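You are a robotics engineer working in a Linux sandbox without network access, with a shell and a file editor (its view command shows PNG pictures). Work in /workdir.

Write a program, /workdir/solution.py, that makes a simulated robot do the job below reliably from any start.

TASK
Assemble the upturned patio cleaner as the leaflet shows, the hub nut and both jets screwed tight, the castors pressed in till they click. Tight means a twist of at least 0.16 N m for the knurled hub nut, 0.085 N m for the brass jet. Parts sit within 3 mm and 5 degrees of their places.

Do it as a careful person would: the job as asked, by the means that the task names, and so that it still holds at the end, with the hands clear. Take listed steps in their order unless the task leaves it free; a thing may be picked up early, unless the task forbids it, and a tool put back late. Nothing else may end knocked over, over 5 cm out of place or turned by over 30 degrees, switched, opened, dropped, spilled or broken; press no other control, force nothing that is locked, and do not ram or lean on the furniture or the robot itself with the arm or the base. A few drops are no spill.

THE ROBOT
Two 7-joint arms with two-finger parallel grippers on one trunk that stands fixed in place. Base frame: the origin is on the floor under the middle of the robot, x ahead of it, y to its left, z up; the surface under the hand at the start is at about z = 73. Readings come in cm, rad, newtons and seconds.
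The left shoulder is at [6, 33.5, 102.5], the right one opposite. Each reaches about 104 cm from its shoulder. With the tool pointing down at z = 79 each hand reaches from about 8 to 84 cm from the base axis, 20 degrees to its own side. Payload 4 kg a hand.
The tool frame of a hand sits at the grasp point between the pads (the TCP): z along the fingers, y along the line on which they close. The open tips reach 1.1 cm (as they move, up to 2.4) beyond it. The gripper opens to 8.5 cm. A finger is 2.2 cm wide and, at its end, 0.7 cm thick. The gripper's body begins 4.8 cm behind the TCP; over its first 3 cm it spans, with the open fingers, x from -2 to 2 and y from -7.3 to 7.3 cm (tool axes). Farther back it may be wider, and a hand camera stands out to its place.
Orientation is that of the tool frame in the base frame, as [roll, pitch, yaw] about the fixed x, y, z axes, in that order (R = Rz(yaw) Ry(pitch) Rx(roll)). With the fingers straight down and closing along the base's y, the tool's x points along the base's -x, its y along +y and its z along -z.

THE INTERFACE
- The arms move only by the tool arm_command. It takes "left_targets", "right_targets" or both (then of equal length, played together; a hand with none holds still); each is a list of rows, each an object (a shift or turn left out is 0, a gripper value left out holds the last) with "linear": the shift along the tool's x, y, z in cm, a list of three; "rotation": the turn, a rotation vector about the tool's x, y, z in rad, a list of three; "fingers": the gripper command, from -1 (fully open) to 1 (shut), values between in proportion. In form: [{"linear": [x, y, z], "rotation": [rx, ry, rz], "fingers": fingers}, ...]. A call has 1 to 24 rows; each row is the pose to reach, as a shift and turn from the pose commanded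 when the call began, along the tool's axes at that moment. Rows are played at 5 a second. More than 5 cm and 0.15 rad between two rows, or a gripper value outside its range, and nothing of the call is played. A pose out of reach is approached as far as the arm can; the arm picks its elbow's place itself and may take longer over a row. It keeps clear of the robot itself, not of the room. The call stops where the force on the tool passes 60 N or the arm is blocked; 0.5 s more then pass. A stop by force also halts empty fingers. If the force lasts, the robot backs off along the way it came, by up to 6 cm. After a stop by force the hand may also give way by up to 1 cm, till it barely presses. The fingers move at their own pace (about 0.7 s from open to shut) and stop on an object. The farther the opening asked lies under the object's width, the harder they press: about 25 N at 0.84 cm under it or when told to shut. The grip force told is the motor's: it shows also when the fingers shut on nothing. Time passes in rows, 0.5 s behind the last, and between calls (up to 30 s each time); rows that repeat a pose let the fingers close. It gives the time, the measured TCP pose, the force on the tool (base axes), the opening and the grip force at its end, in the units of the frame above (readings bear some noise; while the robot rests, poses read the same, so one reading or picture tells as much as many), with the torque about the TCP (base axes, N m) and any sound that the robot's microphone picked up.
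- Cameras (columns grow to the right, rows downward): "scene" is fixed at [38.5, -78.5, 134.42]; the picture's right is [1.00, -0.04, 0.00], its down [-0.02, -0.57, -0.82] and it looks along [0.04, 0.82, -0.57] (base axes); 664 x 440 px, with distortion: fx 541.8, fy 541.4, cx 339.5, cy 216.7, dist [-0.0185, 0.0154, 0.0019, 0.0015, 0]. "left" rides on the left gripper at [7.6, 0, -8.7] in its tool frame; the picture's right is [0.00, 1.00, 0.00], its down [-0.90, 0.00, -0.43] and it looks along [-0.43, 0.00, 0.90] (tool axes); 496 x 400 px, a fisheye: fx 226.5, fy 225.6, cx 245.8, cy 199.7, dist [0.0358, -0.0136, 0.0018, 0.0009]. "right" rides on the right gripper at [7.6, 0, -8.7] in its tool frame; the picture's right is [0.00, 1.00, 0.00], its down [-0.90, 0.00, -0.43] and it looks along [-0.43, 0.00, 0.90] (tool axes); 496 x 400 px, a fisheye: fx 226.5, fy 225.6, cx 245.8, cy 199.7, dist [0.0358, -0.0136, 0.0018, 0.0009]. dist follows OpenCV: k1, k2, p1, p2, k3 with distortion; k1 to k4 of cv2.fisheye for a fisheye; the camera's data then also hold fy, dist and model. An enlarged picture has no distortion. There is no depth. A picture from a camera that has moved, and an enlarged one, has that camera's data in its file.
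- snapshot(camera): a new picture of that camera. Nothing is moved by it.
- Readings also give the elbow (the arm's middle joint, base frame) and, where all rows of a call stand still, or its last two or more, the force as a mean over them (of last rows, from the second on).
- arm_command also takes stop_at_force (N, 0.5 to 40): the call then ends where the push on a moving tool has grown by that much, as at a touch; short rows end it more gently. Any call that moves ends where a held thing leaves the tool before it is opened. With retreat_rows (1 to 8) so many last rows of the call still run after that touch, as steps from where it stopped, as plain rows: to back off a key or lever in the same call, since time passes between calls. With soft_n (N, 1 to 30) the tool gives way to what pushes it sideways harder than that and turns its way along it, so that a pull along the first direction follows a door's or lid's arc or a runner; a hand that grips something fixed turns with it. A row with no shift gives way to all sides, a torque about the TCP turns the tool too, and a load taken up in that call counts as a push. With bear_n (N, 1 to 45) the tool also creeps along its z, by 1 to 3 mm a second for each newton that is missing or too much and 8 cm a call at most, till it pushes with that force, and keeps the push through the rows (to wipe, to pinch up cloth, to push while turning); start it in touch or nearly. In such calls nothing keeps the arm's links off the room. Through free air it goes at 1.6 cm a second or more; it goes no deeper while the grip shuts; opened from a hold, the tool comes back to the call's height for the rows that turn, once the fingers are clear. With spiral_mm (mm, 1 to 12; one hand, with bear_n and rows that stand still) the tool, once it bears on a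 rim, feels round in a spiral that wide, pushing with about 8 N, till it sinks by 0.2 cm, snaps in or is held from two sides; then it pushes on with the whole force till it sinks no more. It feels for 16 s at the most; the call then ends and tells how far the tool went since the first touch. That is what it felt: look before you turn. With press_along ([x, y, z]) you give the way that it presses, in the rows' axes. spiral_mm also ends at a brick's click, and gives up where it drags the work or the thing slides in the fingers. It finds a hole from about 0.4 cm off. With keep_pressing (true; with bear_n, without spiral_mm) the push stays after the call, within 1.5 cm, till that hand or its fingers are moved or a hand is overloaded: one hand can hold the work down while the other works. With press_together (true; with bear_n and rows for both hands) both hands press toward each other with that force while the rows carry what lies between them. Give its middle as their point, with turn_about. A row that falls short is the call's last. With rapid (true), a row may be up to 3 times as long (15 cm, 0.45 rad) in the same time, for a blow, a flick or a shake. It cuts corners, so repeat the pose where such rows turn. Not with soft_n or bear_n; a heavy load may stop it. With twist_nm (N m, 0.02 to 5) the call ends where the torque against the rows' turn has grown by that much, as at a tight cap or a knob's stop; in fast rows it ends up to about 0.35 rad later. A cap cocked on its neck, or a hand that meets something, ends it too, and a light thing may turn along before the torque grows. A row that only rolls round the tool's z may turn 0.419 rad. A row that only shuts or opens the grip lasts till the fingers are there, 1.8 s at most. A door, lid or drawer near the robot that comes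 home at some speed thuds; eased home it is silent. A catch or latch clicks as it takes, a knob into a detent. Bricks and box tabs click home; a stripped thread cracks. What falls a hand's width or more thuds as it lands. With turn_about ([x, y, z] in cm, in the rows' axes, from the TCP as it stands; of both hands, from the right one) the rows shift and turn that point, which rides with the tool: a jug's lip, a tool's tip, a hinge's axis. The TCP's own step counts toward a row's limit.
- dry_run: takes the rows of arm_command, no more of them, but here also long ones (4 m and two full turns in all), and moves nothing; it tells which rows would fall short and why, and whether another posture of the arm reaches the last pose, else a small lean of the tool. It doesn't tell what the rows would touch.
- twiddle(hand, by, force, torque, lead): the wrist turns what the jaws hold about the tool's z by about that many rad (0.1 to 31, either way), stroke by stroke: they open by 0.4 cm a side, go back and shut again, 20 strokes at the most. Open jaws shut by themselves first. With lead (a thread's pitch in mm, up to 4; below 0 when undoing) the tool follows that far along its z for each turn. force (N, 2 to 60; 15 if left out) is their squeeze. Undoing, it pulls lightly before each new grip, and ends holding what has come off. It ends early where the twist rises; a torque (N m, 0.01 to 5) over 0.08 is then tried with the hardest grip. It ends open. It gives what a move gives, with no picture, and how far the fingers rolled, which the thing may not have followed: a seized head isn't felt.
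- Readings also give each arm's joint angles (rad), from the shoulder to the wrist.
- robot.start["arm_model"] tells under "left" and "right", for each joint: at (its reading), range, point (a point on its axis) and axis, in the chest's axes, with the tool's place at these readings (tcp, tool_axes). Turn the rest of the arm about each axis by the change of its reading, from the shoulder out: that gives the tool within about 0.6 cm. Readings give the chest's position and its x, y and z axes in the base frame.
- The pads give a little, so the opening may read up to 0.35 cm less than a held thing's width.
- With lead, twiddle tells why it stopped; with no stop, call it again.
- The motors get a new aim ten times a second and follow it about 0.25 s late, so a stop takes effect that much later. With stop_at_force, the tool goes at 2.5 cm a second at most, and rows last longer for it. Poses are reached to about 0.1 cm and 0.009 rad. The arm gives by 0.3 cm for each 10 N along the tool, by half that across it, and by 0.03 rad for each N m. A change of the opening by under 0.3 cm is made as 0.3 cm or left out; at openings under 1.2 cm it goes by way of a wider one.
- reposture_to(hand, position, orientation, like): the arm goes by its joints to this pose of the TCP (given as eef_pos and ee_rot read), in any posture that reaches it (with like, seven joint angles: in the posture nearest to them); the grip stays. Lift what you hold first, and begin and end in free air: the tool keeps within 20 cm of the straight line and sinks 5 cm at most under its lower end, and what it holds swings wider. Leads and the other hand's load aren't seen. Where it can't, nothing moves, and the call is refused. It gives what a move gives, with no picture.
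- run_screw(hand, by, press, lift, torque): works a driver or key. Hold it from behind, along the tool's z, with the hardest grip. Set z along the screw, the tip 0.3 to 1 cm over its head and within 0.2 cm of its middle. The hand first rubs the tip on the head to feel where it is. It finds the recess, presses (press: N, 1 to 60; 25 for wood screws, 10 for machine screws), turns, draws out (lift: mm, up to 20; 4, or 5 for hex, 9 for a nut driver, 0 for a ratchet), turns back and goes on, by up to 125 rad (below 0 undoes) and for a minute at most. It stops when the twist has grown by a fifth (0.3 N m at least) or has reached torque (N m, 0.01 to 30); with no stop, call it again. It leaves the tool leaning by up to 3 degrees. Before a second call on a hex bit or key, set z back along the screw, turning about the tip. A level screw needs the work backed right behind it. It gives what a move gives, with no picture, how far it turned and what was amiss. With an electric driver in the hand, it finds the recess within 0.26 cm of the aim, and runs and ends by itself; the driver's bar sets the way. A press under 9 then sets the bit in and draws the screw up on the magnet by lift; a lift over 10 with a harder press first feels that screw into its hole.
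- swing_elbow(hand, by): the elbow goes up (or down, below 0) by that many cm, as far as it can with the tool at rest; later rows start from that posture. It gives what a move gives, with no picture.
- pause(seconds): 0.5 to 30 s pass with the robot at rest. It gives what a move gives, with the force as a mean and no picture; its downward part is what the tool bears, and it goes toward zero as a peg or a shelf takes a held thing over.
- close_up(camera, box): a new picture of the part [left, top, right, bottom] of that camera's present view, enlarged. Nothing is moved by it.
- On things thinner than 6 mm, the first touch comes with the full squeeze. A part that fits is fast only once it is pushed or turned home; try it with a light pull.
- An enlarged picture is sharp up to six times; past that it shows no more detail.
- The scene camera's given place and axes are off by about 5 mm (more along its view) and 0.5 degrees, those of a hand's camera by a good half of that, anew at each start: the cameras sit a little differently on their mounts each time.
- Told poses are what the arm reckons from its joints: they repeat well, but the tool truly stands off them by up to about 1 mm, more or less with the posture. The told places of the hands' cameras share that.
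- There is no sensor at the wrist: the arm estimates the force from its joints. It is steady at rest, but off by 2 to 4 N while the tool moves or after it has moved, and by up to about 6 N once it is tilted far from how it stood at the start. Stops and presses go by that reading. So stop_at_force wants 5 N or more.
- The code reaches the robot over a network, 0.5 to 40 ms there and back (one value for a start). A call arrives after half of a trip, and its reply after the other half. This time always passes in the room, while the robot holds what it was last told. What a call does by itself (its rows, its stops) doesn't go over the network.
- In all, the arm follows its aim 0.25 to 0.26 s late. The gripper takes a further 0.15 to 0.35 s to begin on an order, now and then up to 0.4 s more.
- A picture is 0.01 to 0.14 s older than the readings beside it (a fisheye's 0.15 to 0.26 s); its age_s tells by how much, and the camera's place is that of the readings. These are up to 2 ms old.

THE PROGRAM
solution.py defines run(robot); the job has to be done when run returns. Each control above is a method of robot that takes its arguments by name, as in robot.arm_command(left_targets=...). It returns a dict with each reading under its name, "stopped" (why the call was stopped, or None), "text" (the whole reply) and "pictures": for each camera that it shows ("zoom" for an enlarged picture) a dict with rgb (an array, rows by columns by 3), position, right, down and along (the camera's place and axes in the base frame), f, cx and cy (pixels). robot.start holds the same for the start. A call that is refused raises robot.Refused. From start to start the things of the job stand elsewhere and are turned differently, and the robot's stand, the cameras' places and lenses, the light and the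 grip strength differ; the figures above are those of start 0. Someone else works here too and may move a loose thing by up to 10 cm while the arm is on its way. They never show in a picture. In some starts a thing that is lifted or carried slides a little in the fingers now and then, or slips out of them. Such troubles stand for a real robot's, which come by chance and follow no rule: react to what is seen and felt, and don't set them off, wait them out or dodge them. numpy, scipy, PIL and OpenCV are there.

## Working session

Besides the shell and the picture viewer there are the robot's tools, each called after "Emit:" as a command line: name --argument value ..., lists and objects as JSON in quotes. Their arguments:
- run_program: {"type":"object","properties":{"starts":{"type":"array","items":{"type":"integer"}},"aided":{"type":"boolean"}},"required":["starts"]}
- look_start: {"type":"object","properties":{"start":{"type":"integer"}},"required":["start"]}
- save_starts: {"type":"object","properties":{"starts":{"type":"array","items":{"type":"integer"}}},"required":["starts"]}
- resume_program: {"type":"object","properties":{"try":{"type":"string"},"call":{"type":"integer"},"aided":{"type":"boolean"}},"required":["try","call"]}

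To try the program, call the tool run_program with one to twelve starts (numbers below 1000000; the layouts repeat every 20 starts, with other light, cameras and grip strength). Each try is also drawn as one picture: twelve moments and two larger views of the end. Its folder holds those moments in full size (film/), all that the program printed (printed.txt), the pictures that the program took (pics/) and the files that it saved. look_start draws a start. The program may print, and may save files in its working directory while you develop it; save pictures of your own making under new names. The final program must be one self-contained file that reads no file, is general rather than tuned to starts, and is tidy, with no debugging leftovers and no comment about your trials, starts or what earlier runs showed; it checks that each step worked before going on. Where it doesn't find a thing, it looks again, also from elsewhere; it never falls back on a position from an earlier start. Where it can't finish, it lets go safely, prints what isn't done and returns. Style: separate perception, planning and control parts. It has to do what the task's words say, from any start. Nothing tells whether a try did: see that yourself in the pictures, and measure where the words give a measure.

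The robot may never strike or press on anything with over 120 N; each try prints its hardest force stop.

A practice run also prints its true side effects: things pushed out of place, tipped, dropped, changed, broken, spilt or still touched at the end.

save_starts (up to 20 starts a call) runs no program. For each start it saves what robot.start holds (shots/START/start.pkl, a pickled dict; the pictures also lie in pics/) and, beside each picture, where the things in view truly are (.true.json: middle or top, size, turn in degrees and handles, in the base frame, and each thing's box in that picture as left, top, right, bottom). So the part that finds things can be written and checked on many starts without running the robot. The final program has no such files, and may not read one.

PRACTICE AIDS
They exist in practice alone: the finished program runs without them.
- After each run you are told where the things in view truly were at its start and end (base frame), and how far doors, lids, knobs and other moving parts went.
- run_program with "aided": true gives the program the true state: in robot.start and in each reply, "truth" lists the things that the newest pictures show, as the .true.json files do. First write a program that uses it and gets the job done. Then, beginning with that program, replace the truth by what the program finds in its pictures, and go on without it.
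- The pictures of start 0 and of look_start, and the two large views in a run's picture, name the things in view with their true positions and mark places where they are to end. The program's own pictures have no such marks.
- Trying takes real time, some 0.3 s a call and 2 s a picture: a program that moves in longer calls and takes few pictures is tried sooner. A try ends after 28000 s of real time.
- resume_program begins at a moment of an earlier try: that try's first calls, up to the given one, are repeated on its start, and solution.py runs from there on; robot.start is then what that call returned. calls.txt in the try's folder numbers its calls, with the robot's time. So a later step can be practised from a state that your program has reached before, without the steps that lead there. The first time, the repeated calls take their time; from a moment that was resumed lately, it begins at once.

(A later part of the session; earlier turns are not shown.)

View /tmp/m.png

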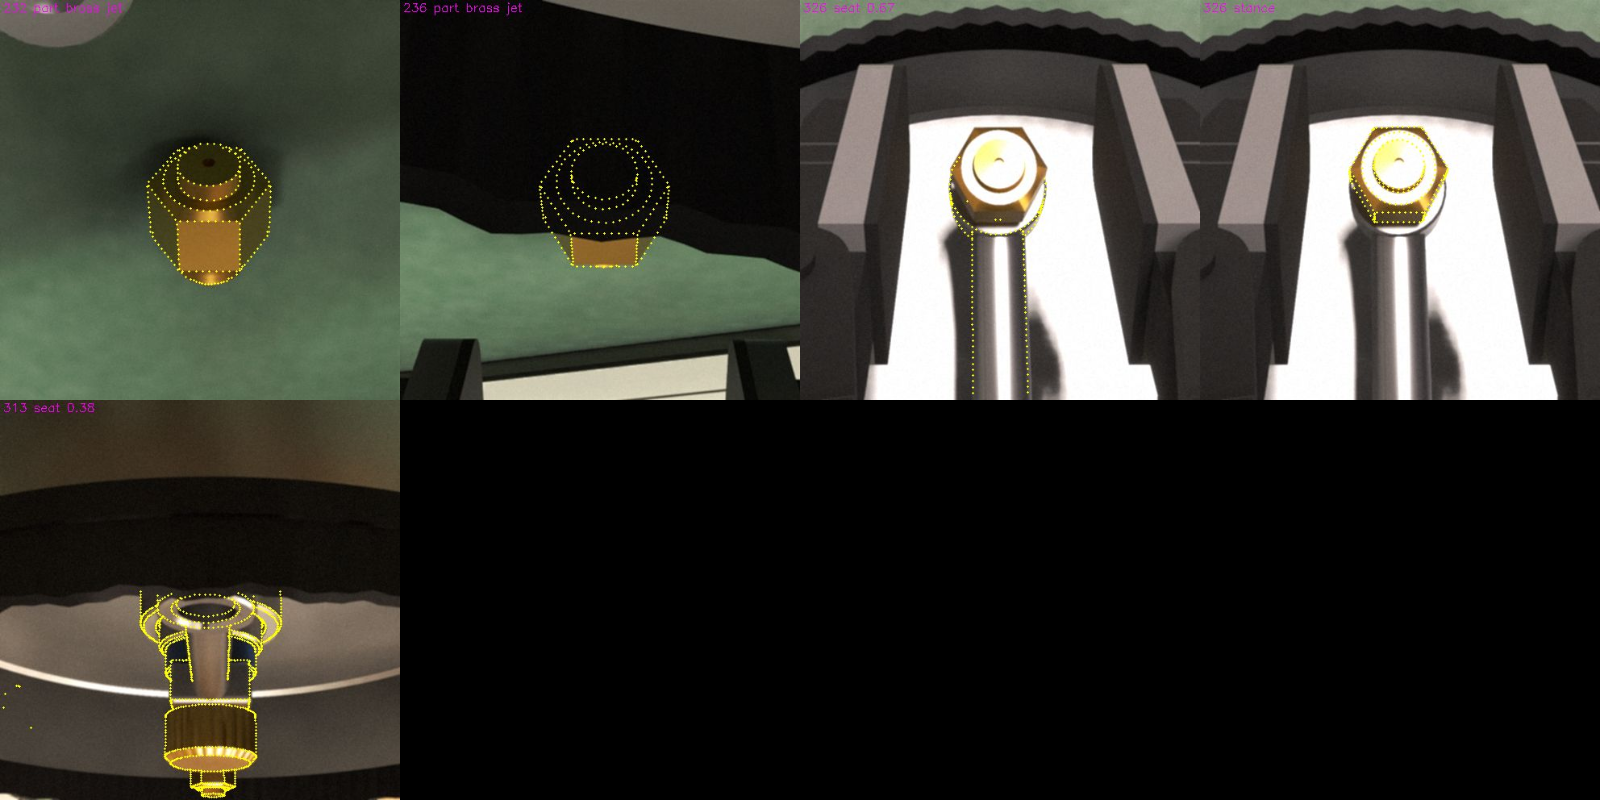

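```bash
cd /workdir && wc -l src/* && cat src/e_perception*
```

```text
   141 src/a_geometry.py
   159 src/b_solids.py
   231 src/c_models.py
   235 src/d_vision.py
   473 src/e_perception.py
    64 src/f_kinematics.py
   478 src/g_planning.py
   226 src/h_control.py
   559 src/i_task.py
  2566 total


# ======================================================================================
# Perception: finding the things
# ======================================================================================

SURE = 0.48


def find_mount(views, tool):
    """How a hand's camera sits off its told place, from pictures of its own fingers."""
    told = views[0].pose
    fingers = Shape(Strokes(apply(inverse(told) @ tool, FINGER_LINES)))
    offsets = grid(span(-0.8, 0.8, 0.07), span(-0.8, 0.8, 0.07), span(-1.2, 1.2, 0.15)) @ told[:3, :3].T
    guess = shift(*offsets[scan(fingers, told, views, offsets, 0.05, spacing=0.25).argmax()]) @ told
    seen = refine(fingers, guess, views, held_to((0.3, 0.3, 0.5), (0.003, 0.003, 0.003), told),
                  (0.05, 0.03, 0.02, 0.015), anchor=told)
    return inverse(seen) @ told, match(fingers, seen, views)


@dataclasses.dataclass(eq=False)
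class Thing:
    kind: Kind
    pose: np.ndarray
    score: float = 1.0
    evidence: float = 0.0

    @property
    def middle(self):
        return apply(self.pose, self.kind.middle)

    @property
    def bottom(self):
        return apply(self.pose, self.kind.shape.cloud)[:, 2].min()

    @property
    def screen(self):
        return self.kind.shape, self.pose

    def away(self, point):
        """The level distance of its middle from a point."""
        return math.hypot(*(self.middle - point)[:2])


def surest(things):
    return max(things, key=lambda thing: thing.score)


def likeliest(first, *rivals):
    """The first, unless a rival has clearly more evidence."""
    return max((first, *rivals), key=lambda thing: thing.evidence - 0.08 * abs(thing.evidence) * (thing is not first))


def likeness(pose, other):
    """The cosine of the angle that a part is tipped through between two poses."""
    return float(np.dot(pose[2, :3], other[2, :3]))


def best_views(views, point, count, skip=0):
    """The views that show a point, the largest and steepest first."""
    showing = [view for view in views if view.shows(point + 1.5 * np.c_[ring(1, 4), np.zeros(4)]).all()]
    return sorted(showing, key=lambda view: (10 + math.hypot(*(view.eye - point)[:2])) / view.focal)[skip:][:count]


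def settle(kind, pose, views, screens=(), reaches=(0.15, 0.1, 0.06, 0.04, 0.025), tumbled=False):
    """The thing that the pictures show at or near this pose; unless tumbled, it keeps its height and lean."""
    stiffness = (held_to((1.5, 1.5, 1.5), (0.3, 0.3, 0.3)) if tumbled else
                 held_to((0.4, 0.4, 0.02 + kind.wobble), (kind.wobble, kind.wobble, 0.3)))
    spacing = min(0.3, 0.05 * kind.radius)
    pose = refine(kind.shape, pose, views, stiffness, reaches, screens, spacing, pivot=kind.middle)
    tinted = min(1.0, tint_shares(kind, pose, views, np.zeros((1, 3)), screens)[0] / 0.5)
    score, evidence = appraise(kind.shape, pose, views, screens, spacing)
    return Thing(kind, pose, score * tinted, min(evidence, evidence * tinted))


def sightings(kind, poses, views, tiles, reach, count=1, skip=0):
    """Rough guesses at things of a kind that rest in one of these poses within reach of the tiles' centres."""
    steps = span(-reach, reach, 0.2 if kind.radius < 5 else 0.3)
    offsets = grid(steps, steps, [0.0])
    around = grid(*[span(-reach - 1.5, reach + 1.5, 0.25)] * 2, [1.2])
    guesses = []
    for centre in tiles:
        near = best_views(views, centre, count, skip)
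        if sum(sample(view.tints[kind.tint], view.project(centre + around)).sum() for view in near) < 4:
            continue
        for rest in poses:
            pose = shift(*centre) @ rest
            likely = offsets[tint_shares(kind, pose, near, offsets) > (0.35 if kind.radius < 5 else 0.6)]
            if len(likely):
                scores = scan(kind.shape, pose, near, likely, 0.16, spacing=min(0.6, 0.1 * kind.radius))
                guesses.append(Thing(kind, shift(*likely[scores.argmax()]) @ pose, scores.max(), scores.max()))
    kept = []
    for guess in sorted(guesses, key=lambda thing: -thing.score):
        rivals = [other for other in kept if other.away(guess.middle) < 0.7 * kind.radius]
        alike = sum(likeness(other.pose, guess.pose) > 0.9 for other in rivals)
        if guess.score > 0.2 and len(kept) < 70 and alike < 5 and all(
                guess.score > 0.7 * other.score for other in rivals):
            kept.append(guess)
    return kept


def search(kind, poses, views, tiles, reach, screens=(), count=1):
    """The things that the sightings settle into, the surest first."""
    return distinct([settle(kind, guess.pose, best_views(views, guess.middle, count), screens)
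                     for guess in sightings(kind, poses, views, tiles, reach, count)])


def distinct(things):
    """The surest first, and none that overlaps one with more evidence."""
    kept = []
    for thing in sorted(things, key=lambda thing: -thing.evidence):
        if all(thing.away(other.middle) > min(2.0, thing.kind.radius) for other in kept):
            kept.append(thing)
    return sorted(kept, key=lambda thing: -thing.score)


def attitudes(kind):
    """Turns that take a part near every attitude."""
    return [yaw @ turn(x=tilt) @ turn(z=roll) for tilt in span(0, math.pi, 0.4)
            for yaw in yaws(max(1, round(16 * math.sin(tilt)))) for roll in kind.rolls]


def find_tumbled(guess, view, screens):
    """The part that looks roughly like the guess, but may lean or lie on top of something."""
    kind = guess.kind
    pivot = apply(guess.pose, kind.spots.mean(0)) if kind is CASTOR else guess.middle
    ray = unit(view.eye - pivot)
    if kind is BAR:
        along = unit(np.cross(ray, np.cross(guess.pose[:3, 0], ray)))
        sideways = np.cross(ray, along)
        turns = [turn(*pitch * sideways) @ frame(axes=guess.pose) @ turn(x=roll)
                 for pitch in span(-0.64, 0.64, 0.08) for roll in np.arange(8) * math.pi / 4]
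        offsets = grid(span(-4, 4, 0.3), [-0.2, 0.0, 0.2], span(-1, 7, 0.6)) @ [along, sideways, ray]
    else:
        turns = attitudes(kind)
        offsets = grid(span(-0.8, 0.8, 0.2), span(-0.8, 0.8, 0.2), [0.0, 2.0, 4.5]) @ [*view.pose.T[:2, :3], ray]
    guesses = []
    for attitude in turns:
        pose = shift(*pivot) @ attitude @ shift(*-apply(inverse(guess.pose), pivot))
        scores = scan(kind.shape, pose, [view], offsets, 0.14, spacing=min(0.5, 0.12 * kind.radius))
        guesses.append(Thing(kind, shift(*offsets[scores.argmax()]) @ pose, scores.max()))
    guesses.sort(key=lambda thing: -thing.score)
    return likeliest(*(settle(kind, thing.pose, [view], screens, tumbled=True) for thing in guesses[:16]))


def find_deck(views, tiles):
    """The deck, but for the quarter turns that its four sockets leave open."""
    for bowl in search(ROUND_OF_DECK, ROUND_OF_DECK.rests, views, tiles, 4.0, count=4)[:1]:
        for deck in search(DECK, DECK.rests, views, [bowl.pose[:3, 3]], 0.0, count=4)[:1]:
            if deck.score > 0.3:
                return deck
    return None


def find_held(kind, expected, tool, view):
    """The part between the fingers, which may have slid or swung on the pads from its expected pose."""
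    offsets = grid(span(-1.2, 1.2, 0.1), [0.0], span(-1.2, 1.2, 0.1)) @ tool[:3, :3].T
    stiffness = held_to((0.4, 0.12, 0.4), (0.04, 0.15, 0.1), tool)
    pads = shift(*apply(tool, (0, 0, 1.6)))

    def fitted(guess):
        pose = refine(kind.shape, guess, [view], stiffness, (0.1, 0.06, 0.04, 0.025, 0.015, 0.015), spacing=0.08,
                      pivot=kind.grips[0].place[:3, 3])
        return Thing(kind, pose, *appraise(kind.shape, pose, [view], (), 0.08))

    def guessed(pitch, roll):
        pose = pads @ turn(*pitch * tool[:3, 1]) @ inverse(pads) @ expected @ turn(z=roll)
        scores = scan(kind.shape, pose, [view], offsets, 0.06, spacing=0.2)
        return Thing(kind, shift(*offsets[scores.argmax()]) @ pose, scores.max())

    best = fitted(expected)
    if best.score > 0.8:
        return best
    rolls = (-0.52, -0.26, 0.0, 0.26) if len(kind.rolls) > 1 else (0.0,)
    return likeliest(best, *(fitted(surest([guessed(pitch, roll) for roll in rolls]).pose)
                             for pitch in span(-0.6, 0.6, 0.15)))


def find_near(shape, expected, pivot, view, screens, reach):
    """The pose and match of a level shape that lies within reach of its expected pose."""
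    offsets = grid(span(-reach, reach, 0.08), span(-reach, reach, 0.08), [0.0])
    scores = scan(shape, expected, [view], offsets, 0.06, screens, 0.15)
    pose = refine(shape, shift(*offsets[scores.argmax()]) @ expected, [view],
                  held_to((0.3, 0.3, 0.1), (0.006, 0.006, 0.02)), (0.08, 0.05, 0.03, 0.02, 0.015), screens, 0.1,
                  pivot=pivot)
    return pose, appraise(shape, pose, [view], screens, 0.1)[0]


def find_seated(seat, home, yaw, view, screens):
    """The part that stands on a seat, most likely turned by this yaw; a jet may also be cocked or on the rim."""
    kind, pivot = seat.kind, shift(z=seat.kind.middle[2])
    on_axis = np.outer(span(-0.2, seat.entry + 0.3, 0.05), UP)

    def best_of(turns, offsets=on_axis):
        guesses = []
        for pose in (home @ pivot @ attitude @ inverse(pivot) for attitude in turns):
            scores = scan(kind.shape, pose, [view], offsets, 0.06, screens)
            guesses.append(Thing(kind, shift(*offsets[scores.argmax()]) @ pose, scores.max()))
        return surest(map(fitted, sorted(guesses, key=lambda thing: -thing.score)[:3]))

    def fitted(guess):
        loose = 0.05 + lean(guess.pose)
        pose = refine(kind.shape, guess.pose, [view], held_to((0.15, 0.15, 0.4), (loose, loose, 0.3)),
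                      (0.1, 0.06, 0.04, 0.025, 0.015), screens, 0.08)
        tinted = tint_shares(kind, pose, [view], np.zeros((1, 3)), screens)[0] if kind is not CASTOR else 1.0
        return Thing(kind, pose, match(kind.shape, pose, [view], screens, 0.08) * min(1.0, tinted / 0.3))

    flats = yaws(4, math.pi / 3)
    best = best_of([turn(z=yaw), *(flats if kind is JET else ())])
    if best.score < 0.55 and kind is CASTOR:
        return surest([best, best_of(yaws(24))])
    if best.score < 0.55 and kind is JET:
        tilts = [np.eye(4), *(turn(*axis) for axis in np.c_[ring(0.4, 8), np.zeros(8)])]
        askew = best_of([tilt @ flat for tilt in tilts for flat in flats],
                        grid(span(-1.0, 1.0, 0.1), span(-1.0, 1.0, 0.1), [seat.slack + 0.2]))
        return askew if askew.score > best.score + 0.12 else best
    return best


MAP_CORNER = np.array([0.0, -70.0])
MAP_CELL = 0.2
MAP_SIZE = (500, 700)
LEAFLET_SLOPE = 1.45
LEAFLET_TOP = 28.0


def map_cells(points):
    cells = np.clip((points[..., :2] - MAP_CORNER) / MAP_CELL, 0, np.subtract(MAP_SIZE, 1)).astype(int)
    return cells[..., 0], cells[..., 1]


def disc(radius):
    return cv2.getStructuringElement(cv2.MORPH_ELLIPSE, (2 * round(radius) + 1,) * 2)


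def find_clutter(views, things):
    """Upper bounds for the heights of all else on the table: what no picture shows to be free air."""
    step = 2
    cell = step * MAP_CELL
    cells = MAP_CORNER + grid(*(np.arange(size // step) + 0.5 for size in MAP_SIZE)) * cell
    known = [apply(thing.pose, Shape(solid).edges(100 * UP, 1.0)[0])
             for thing in things for solid in thing.kind.shape.solids]

    def carved(standing, height, masks):
        kept = np.flatnonzero(standing)
        for view, busy in zip(views, masks):
            points = np.c_[cells[kept], np.full(len(kept), TABLE + height)]
            kept = kept[~view.shows(points) | (sample(busy, view.project(points)) > 0)]
        left = np.zeros(len(cells), np.uint8)
        left[kept] = 1
        return left.reshape(-1, MAP_SIZE[1] // step)

    covered = [1 - view.tints["table"] for view in views]
    for view, busy in zip(views, covered):
        for points in known:
            view.paint(busy, points, 0, 0.9)
    standing = cv2.morphologyEx(carved(np.ones(len(cells)), 0.2, covered), cv2.MORPH_CLOSE, disc(0.8 / cell))
    standing = cv2.morphologyEx(standing, cv2.MORPH_OPEN, disc(0.8 / cell))
    free, heights = standing == 0, 1.3 * standing
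    tall = [cv2.morphologyEx(busy & ~view.tints["brass"] & ~view.tints["wood"], cv2.MORPH_OPEN, disc(3))
            for view, busy in zip(views, covered)]
    for low, high in itertools.pairwise((1.3, 2.5, 4.0, 6.0, 8.0, 10.0, 12.0)):
        standing = carved(standing, low, tall)
        heights[cv2.morphologyEx(standing, cv2.MORPH_CLOSE, disc(1.5 / cell)) > 0] = high
    girth = cv2.dilate(cv2.distanceTransform(1 - free.astype(np.uint8), cv2.DIST_L2, 5), disc(3.0 / cell)) * cell
    heights = with_borders(np.minimum(heights, 1.3 + 0.3 * girth ** 2), free, cell)
    return heights.repeat(step, 0).repeat(step, 1).astype(np.float32)


def with_borders(heights, free, cell):
    """The heights with a low kerb before the free table's near edge, and the leaflet's slope behind its far one."""
    seen = free.any(0)
    rows = np.arange(len(free))[:, None]
    near_edge = int(np.median(free.argmax(0)[seen])) if seen.any() else 0
    far_edge = np.where(seen, len(free) - free[::-1].argmax(0), len(free))
    slope = np.minimum(LEAFLET_SLOPE * (rows - far_edge + 1) * cell, LEAFLET_TOP)
    return np.where(slope > 0, slope, np.where(rows < near_edge + 2, 1.5, heights))


def tiles_over(low, high, reach):
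    return grid(*(np.arange(start + reach, end + reach, 2 * reach) for start, end in zip(low, high)), [TABLE])


class Bench:
    """What is known of the things on the table. fitted holds each fitted part's pose in its seat's frame."""

    AREA = ((18.0, -45.0), (76.0, 51.0))

    def __init__(self):
        self.deck = None
        self.rack = []
        self.loose = []
        self.mirages = []
        self.vain_slides = []
        self.fitted = {}
        self.key_votes = 0.0
        self.bar_play = 0.0
        self.clutter = np.zeros(MAP_SIZE, np.float32)
        self.first_clutter = None

    def place(self, seat):
        """A seat's pose in the deck's frame."""
        return turn(z=self.bar_play * seat.swings) @ seat.place

    def home(self, seat):
        return self.deck.pose @ self.place(seat)

    def part_on(self, seat):
        return Thing(seat.kind, self.home(seat) @ self.fitted[seat])

    @property
    def things(self):
        return [self.deck, *self.rack, *map(self.part_on, self.fitted), *self.loose] if self.deck else []

    def loose_of(self, kind):
        return [part for part in self.loose if part.kind is kind]

    def ground(self, point):
        """The height of what a loose part would rest on there."""
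        return TABLE + DECK_FLOOR * (self.deck.away(point) < DECK_WALL)

    def solids_on(self, seats):
        """The solids of the parts on these seats, in the deck's frame."""
        return [solid for seat in seats for solid in seat.kind.shape.placed(self.place(seat) @ self.fitted[seat])]

    def assembly(self, *without):
        """The hub, the sockets and the parts fitted so far, as one shape in the deck's frame."""
        return Shape(*HUB, *SOCKETS, *self.solids_on(seat for seat in self.fitted if seat not in without))

    def place_deck(self, views, tiles):
        """Find the deck among these tiles; tells whether it was there."""
        deck = find_deck(views, tiles)
        if deck is None:
            return False
        if self.deck:
            deck.pose = min((deck.pose @ yaw for yaw in yaws(4)), key=lambda pose: angle_between(pose, self.deck.pose))
        self.deck = deck
        for view in best_views(views, deck.pose[:3, 3], 3):
            self.vote_on_key(find_near(self.assembly(), deck.pose, (0, 0, 3), view, [], 0.5)[0], view)
        return True

    def follow_deck(self, view, screens, doubtful=()):
        """Follow the small slides and turns of deck and bar in a wide picture; tells whether they are still there.

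        The parts on the doubtful seats have no say in how far the bar has swung.
        """
        swinging = [seat for seat in self.fitted if seat.swings]
        shape = Shape(BOWL, *self.assembly(*swinging).solids)
        flat = shift(*self.deck.pose[:2, 3], TABLE) @ turn(z=heading(self.deck.pose[:3, 0]))
        offsets = grid(span(-1.2, 1.2, 0.15), span(-1.2, 1.2, 0.15), [0.0])
        guesses = []
        for yaw in span(-0.06, 0.06, 0.03):
            scores = scan(shape, flat @ turn(z=yaw), [view], offsets, 0.1, screens, 0.4) - 0.15 * abs(yaw)
            guesses.append(Thing(DECK, shift(*offsets[scores.argmax()]) @ flat @ turn(z=yaw), scores.max()))
        pose = refine(shape, surest(guesses).pose, [view], held_to((0.4, 0.4, 0.04), (0.001, 0.001, 0.03)),
                      (0.12, 0.07, 0.04), screens, 0.3)
        self.deck.score = match(shape, pose, [view], screens, 0.3)
        if self.deck.score < 0.35:
            return False
        self.deck.pose = pose
        if swinging:
            bar = Shape(*self.solids_on(seat for seat in swinging if seat not in doubtful))
            screens = [*screens, (shape, pose)]
            self.bar_play += max(span(-0.1, 0.1, 0.008) - self.bar_play, key=lambda yaw: scan(
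                bar, pose @ turn(z=yaw), [view], np.zeros((1, 3)), 0.07, screens, 0.3)[0])
        return True

    def vote_on_key(self, pose, view, screens=()):
        """Weigh this picture's word on which way the spindle's key points, until the bar is on it."""
        if any(seat.swings for seat in self.fitted):
            return
        hub = Shape(*HUB, *self.solids_on(self.fitted))
        self.key_votes += match(hub, pose, [view], screens) - match(hub, pose @ turn(z=QUARTER), [view], screens)
        if self.key_votes < 0:
            self.deck.pose, self.key_votes = self.deck.pose @ turn(z=QUARTER), -self.key_votes

    def update(self, wide, close, wanted):
        """Find everything anew in a survey's wide and close pictures; wanted counts the loose parts by kind."""
        if not self.place_deck(wide, tiles_over(*self.AREA, 4.0)):
            return False
        if not self.rack:
            racks = search(RACK, RACK.rests, wide, tiles_over(*self.AREA, 6.0), 6.0)
            self.rack = [rack for rack in racks[:1] if rack.score > 0.5]
        self.loose = []
        usual = [part for kind, count in wanted.items()
                 for part in self.find_loose(kind, count, wide if kind is BAR else close, thorough=False)]
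        for part in sorted(usual, key=lambda part: -part.evidence):
            if part.score > SURE and not self.is_sunk(part):
                self.loose.append(part)
        for kind, count in wanted.items():
            if len(self.loose_of(kind)) < count and self.first_clutter is not None:
                self.loose = [part for part in self.loose if part.kind is not kind]
                self.loose += self.find_loose(kind, count, wide if kind is BAR else close, thorough=True)
        self.clutter = find_clutter(wide, self.things)
        if self.first_clutter is None:
            self.first_clutter = self.clutter
        return True

    def find_loose(self, kind, count, views, thorough):
        """Up to so many loose parts of a kind, looked for on the table and, if thorough, wherever they may fall."""
        reach = 6.0 if kind is BAR else 3.0
        screens = [thing.screen for thing in self.things if thing not in self.loose]
        table = [tile for tile in tiles_over(*self.AREA, reach) if self.deck.away(tile) > 11 - reach]
        inside = list(self.deck.pose[:3, 3] + tiles_over((-12, -12), (12, 12), reach) + (DECK_FLOOR - TABLE) * UP)
        usual = [*kind.rests, *kind.perches]
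        found, hints = [], []

        def enough(parts):
            parts = [self.doubted(part) for part in parts
                     if not (self.is_sunk(part) or self.is_seated(part) or self.is_foreign(part))]
            found[:] = distinct([*found, *parts])
            return sum(part.score > SURE for part in found) >= count

        for tiles, poses, skip in ((table, usual, 0), (inside, usual, 0), (table + inside, kind.falls, 0),
                                   *((table + inside, [*usual, *kind.falls], skip) for skip in (1, 2))):
            guesses = sightings(kind, poses, views, tiles, reach, skip=skip)
            parts = [settle(kind, guess.pose, best_views(views, guess.middle, 1, skip), screens) for guess in guesses]
            if enough(part for part in parts if part.score > 0.37 and not self.is_aloft(part)) or not thorough:
                return found[:count]
            hints += guesses
        known = [thing for thing in (*found, *self.things) if thing.score > SURE and thing.kind.radius < 5]
        for hint in [hint for hint in distinct(hints) if all(hint.away(thing.middle) > 1.2 for thing in known)][:6]:
            parts = [self.surfaced(find_tumbled(hint, view, screens), view)
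                     for view in best_views(views, hint.middle, 2)]
            if enough(part for part in parts if part.score > SURE):
                break
        return [part for part in found[:count] if part.score > 0.15]

    def doubted(self, part):
        """The part, believed in less for each time that it proved not to be there."""
        for mirage in self.mirages:
            if (mirage.kind is part.kind and np.linalg.norm(mirage.middle - part.middle) < 1.0
                    and likeness(mirage.pose, part.pose) > 0.97):
                part.score, part.evidence = part.score / 2, part.evidence / 2
        return part

    def is_foreign(self, part):
        """Whether what was taken for a fallen part is more likely something else that lay there from the start."""
        usual = max(likeness(pose, part.pose) for pose in (*part.kind.rests, *part.kind.perches)) > 0.98
        return (not usual and part.score < 0.65 and self.first_clutter is not None
                and self.first_clutter[map_cells(part.middle)] > 0)

    def is_aloft(self, part):
        return part.bottom > self.ground(part.middle) + 0.25 + 3 * part.kind.wobble

    def is_sunk(self, part):
        """Whether a loose part would be in the table or in another thing."""
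        if part.bottom < self.ground(part.middle) - 0.25 - 3 * part.kind.wobble:
            return True
        cloud = apply(part.pose, part.kind.shape.cloud[::5])
        for other in self.things:
            perched = other.kind is RACK and part.kind is CASTOR and lean(part.pose) < 0.3
            if other.kind is not part.kind and not perched and other.kind.shape.holds(
                    apply(inverse(other.pose), cloud)).mean() > 0.12:
                return True
        return False

    def is_seated(self, part):
        """Whether what was taken for a loose part is one on its seat."""
        for seat in (seat for step in STEPS for seat in step if seat.kind is part.kind):
            middle = apply(self.home(seat), part.kind.middle)
            if part.away(middle) < 1.5 and lean(part.pose) < 0.3 and part.middle[2] > middle[2] - 1.2:
                return True
            if part.away(middle) < 2.5 and seat in self.fitted and part.middle[2] > middle[2] - 1.2:
                return True
        return False

    def surfaced(self, part, view):
        """The part, brought nearer to the camera if it seems sunk: one picture tells its distance only roughly."""
        for _ in range(8):
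            if self.is_sunk(part):
                part.pose = shift(*0.2 * unit(view.eye - part.middle)) @ part.pose
        return part
```

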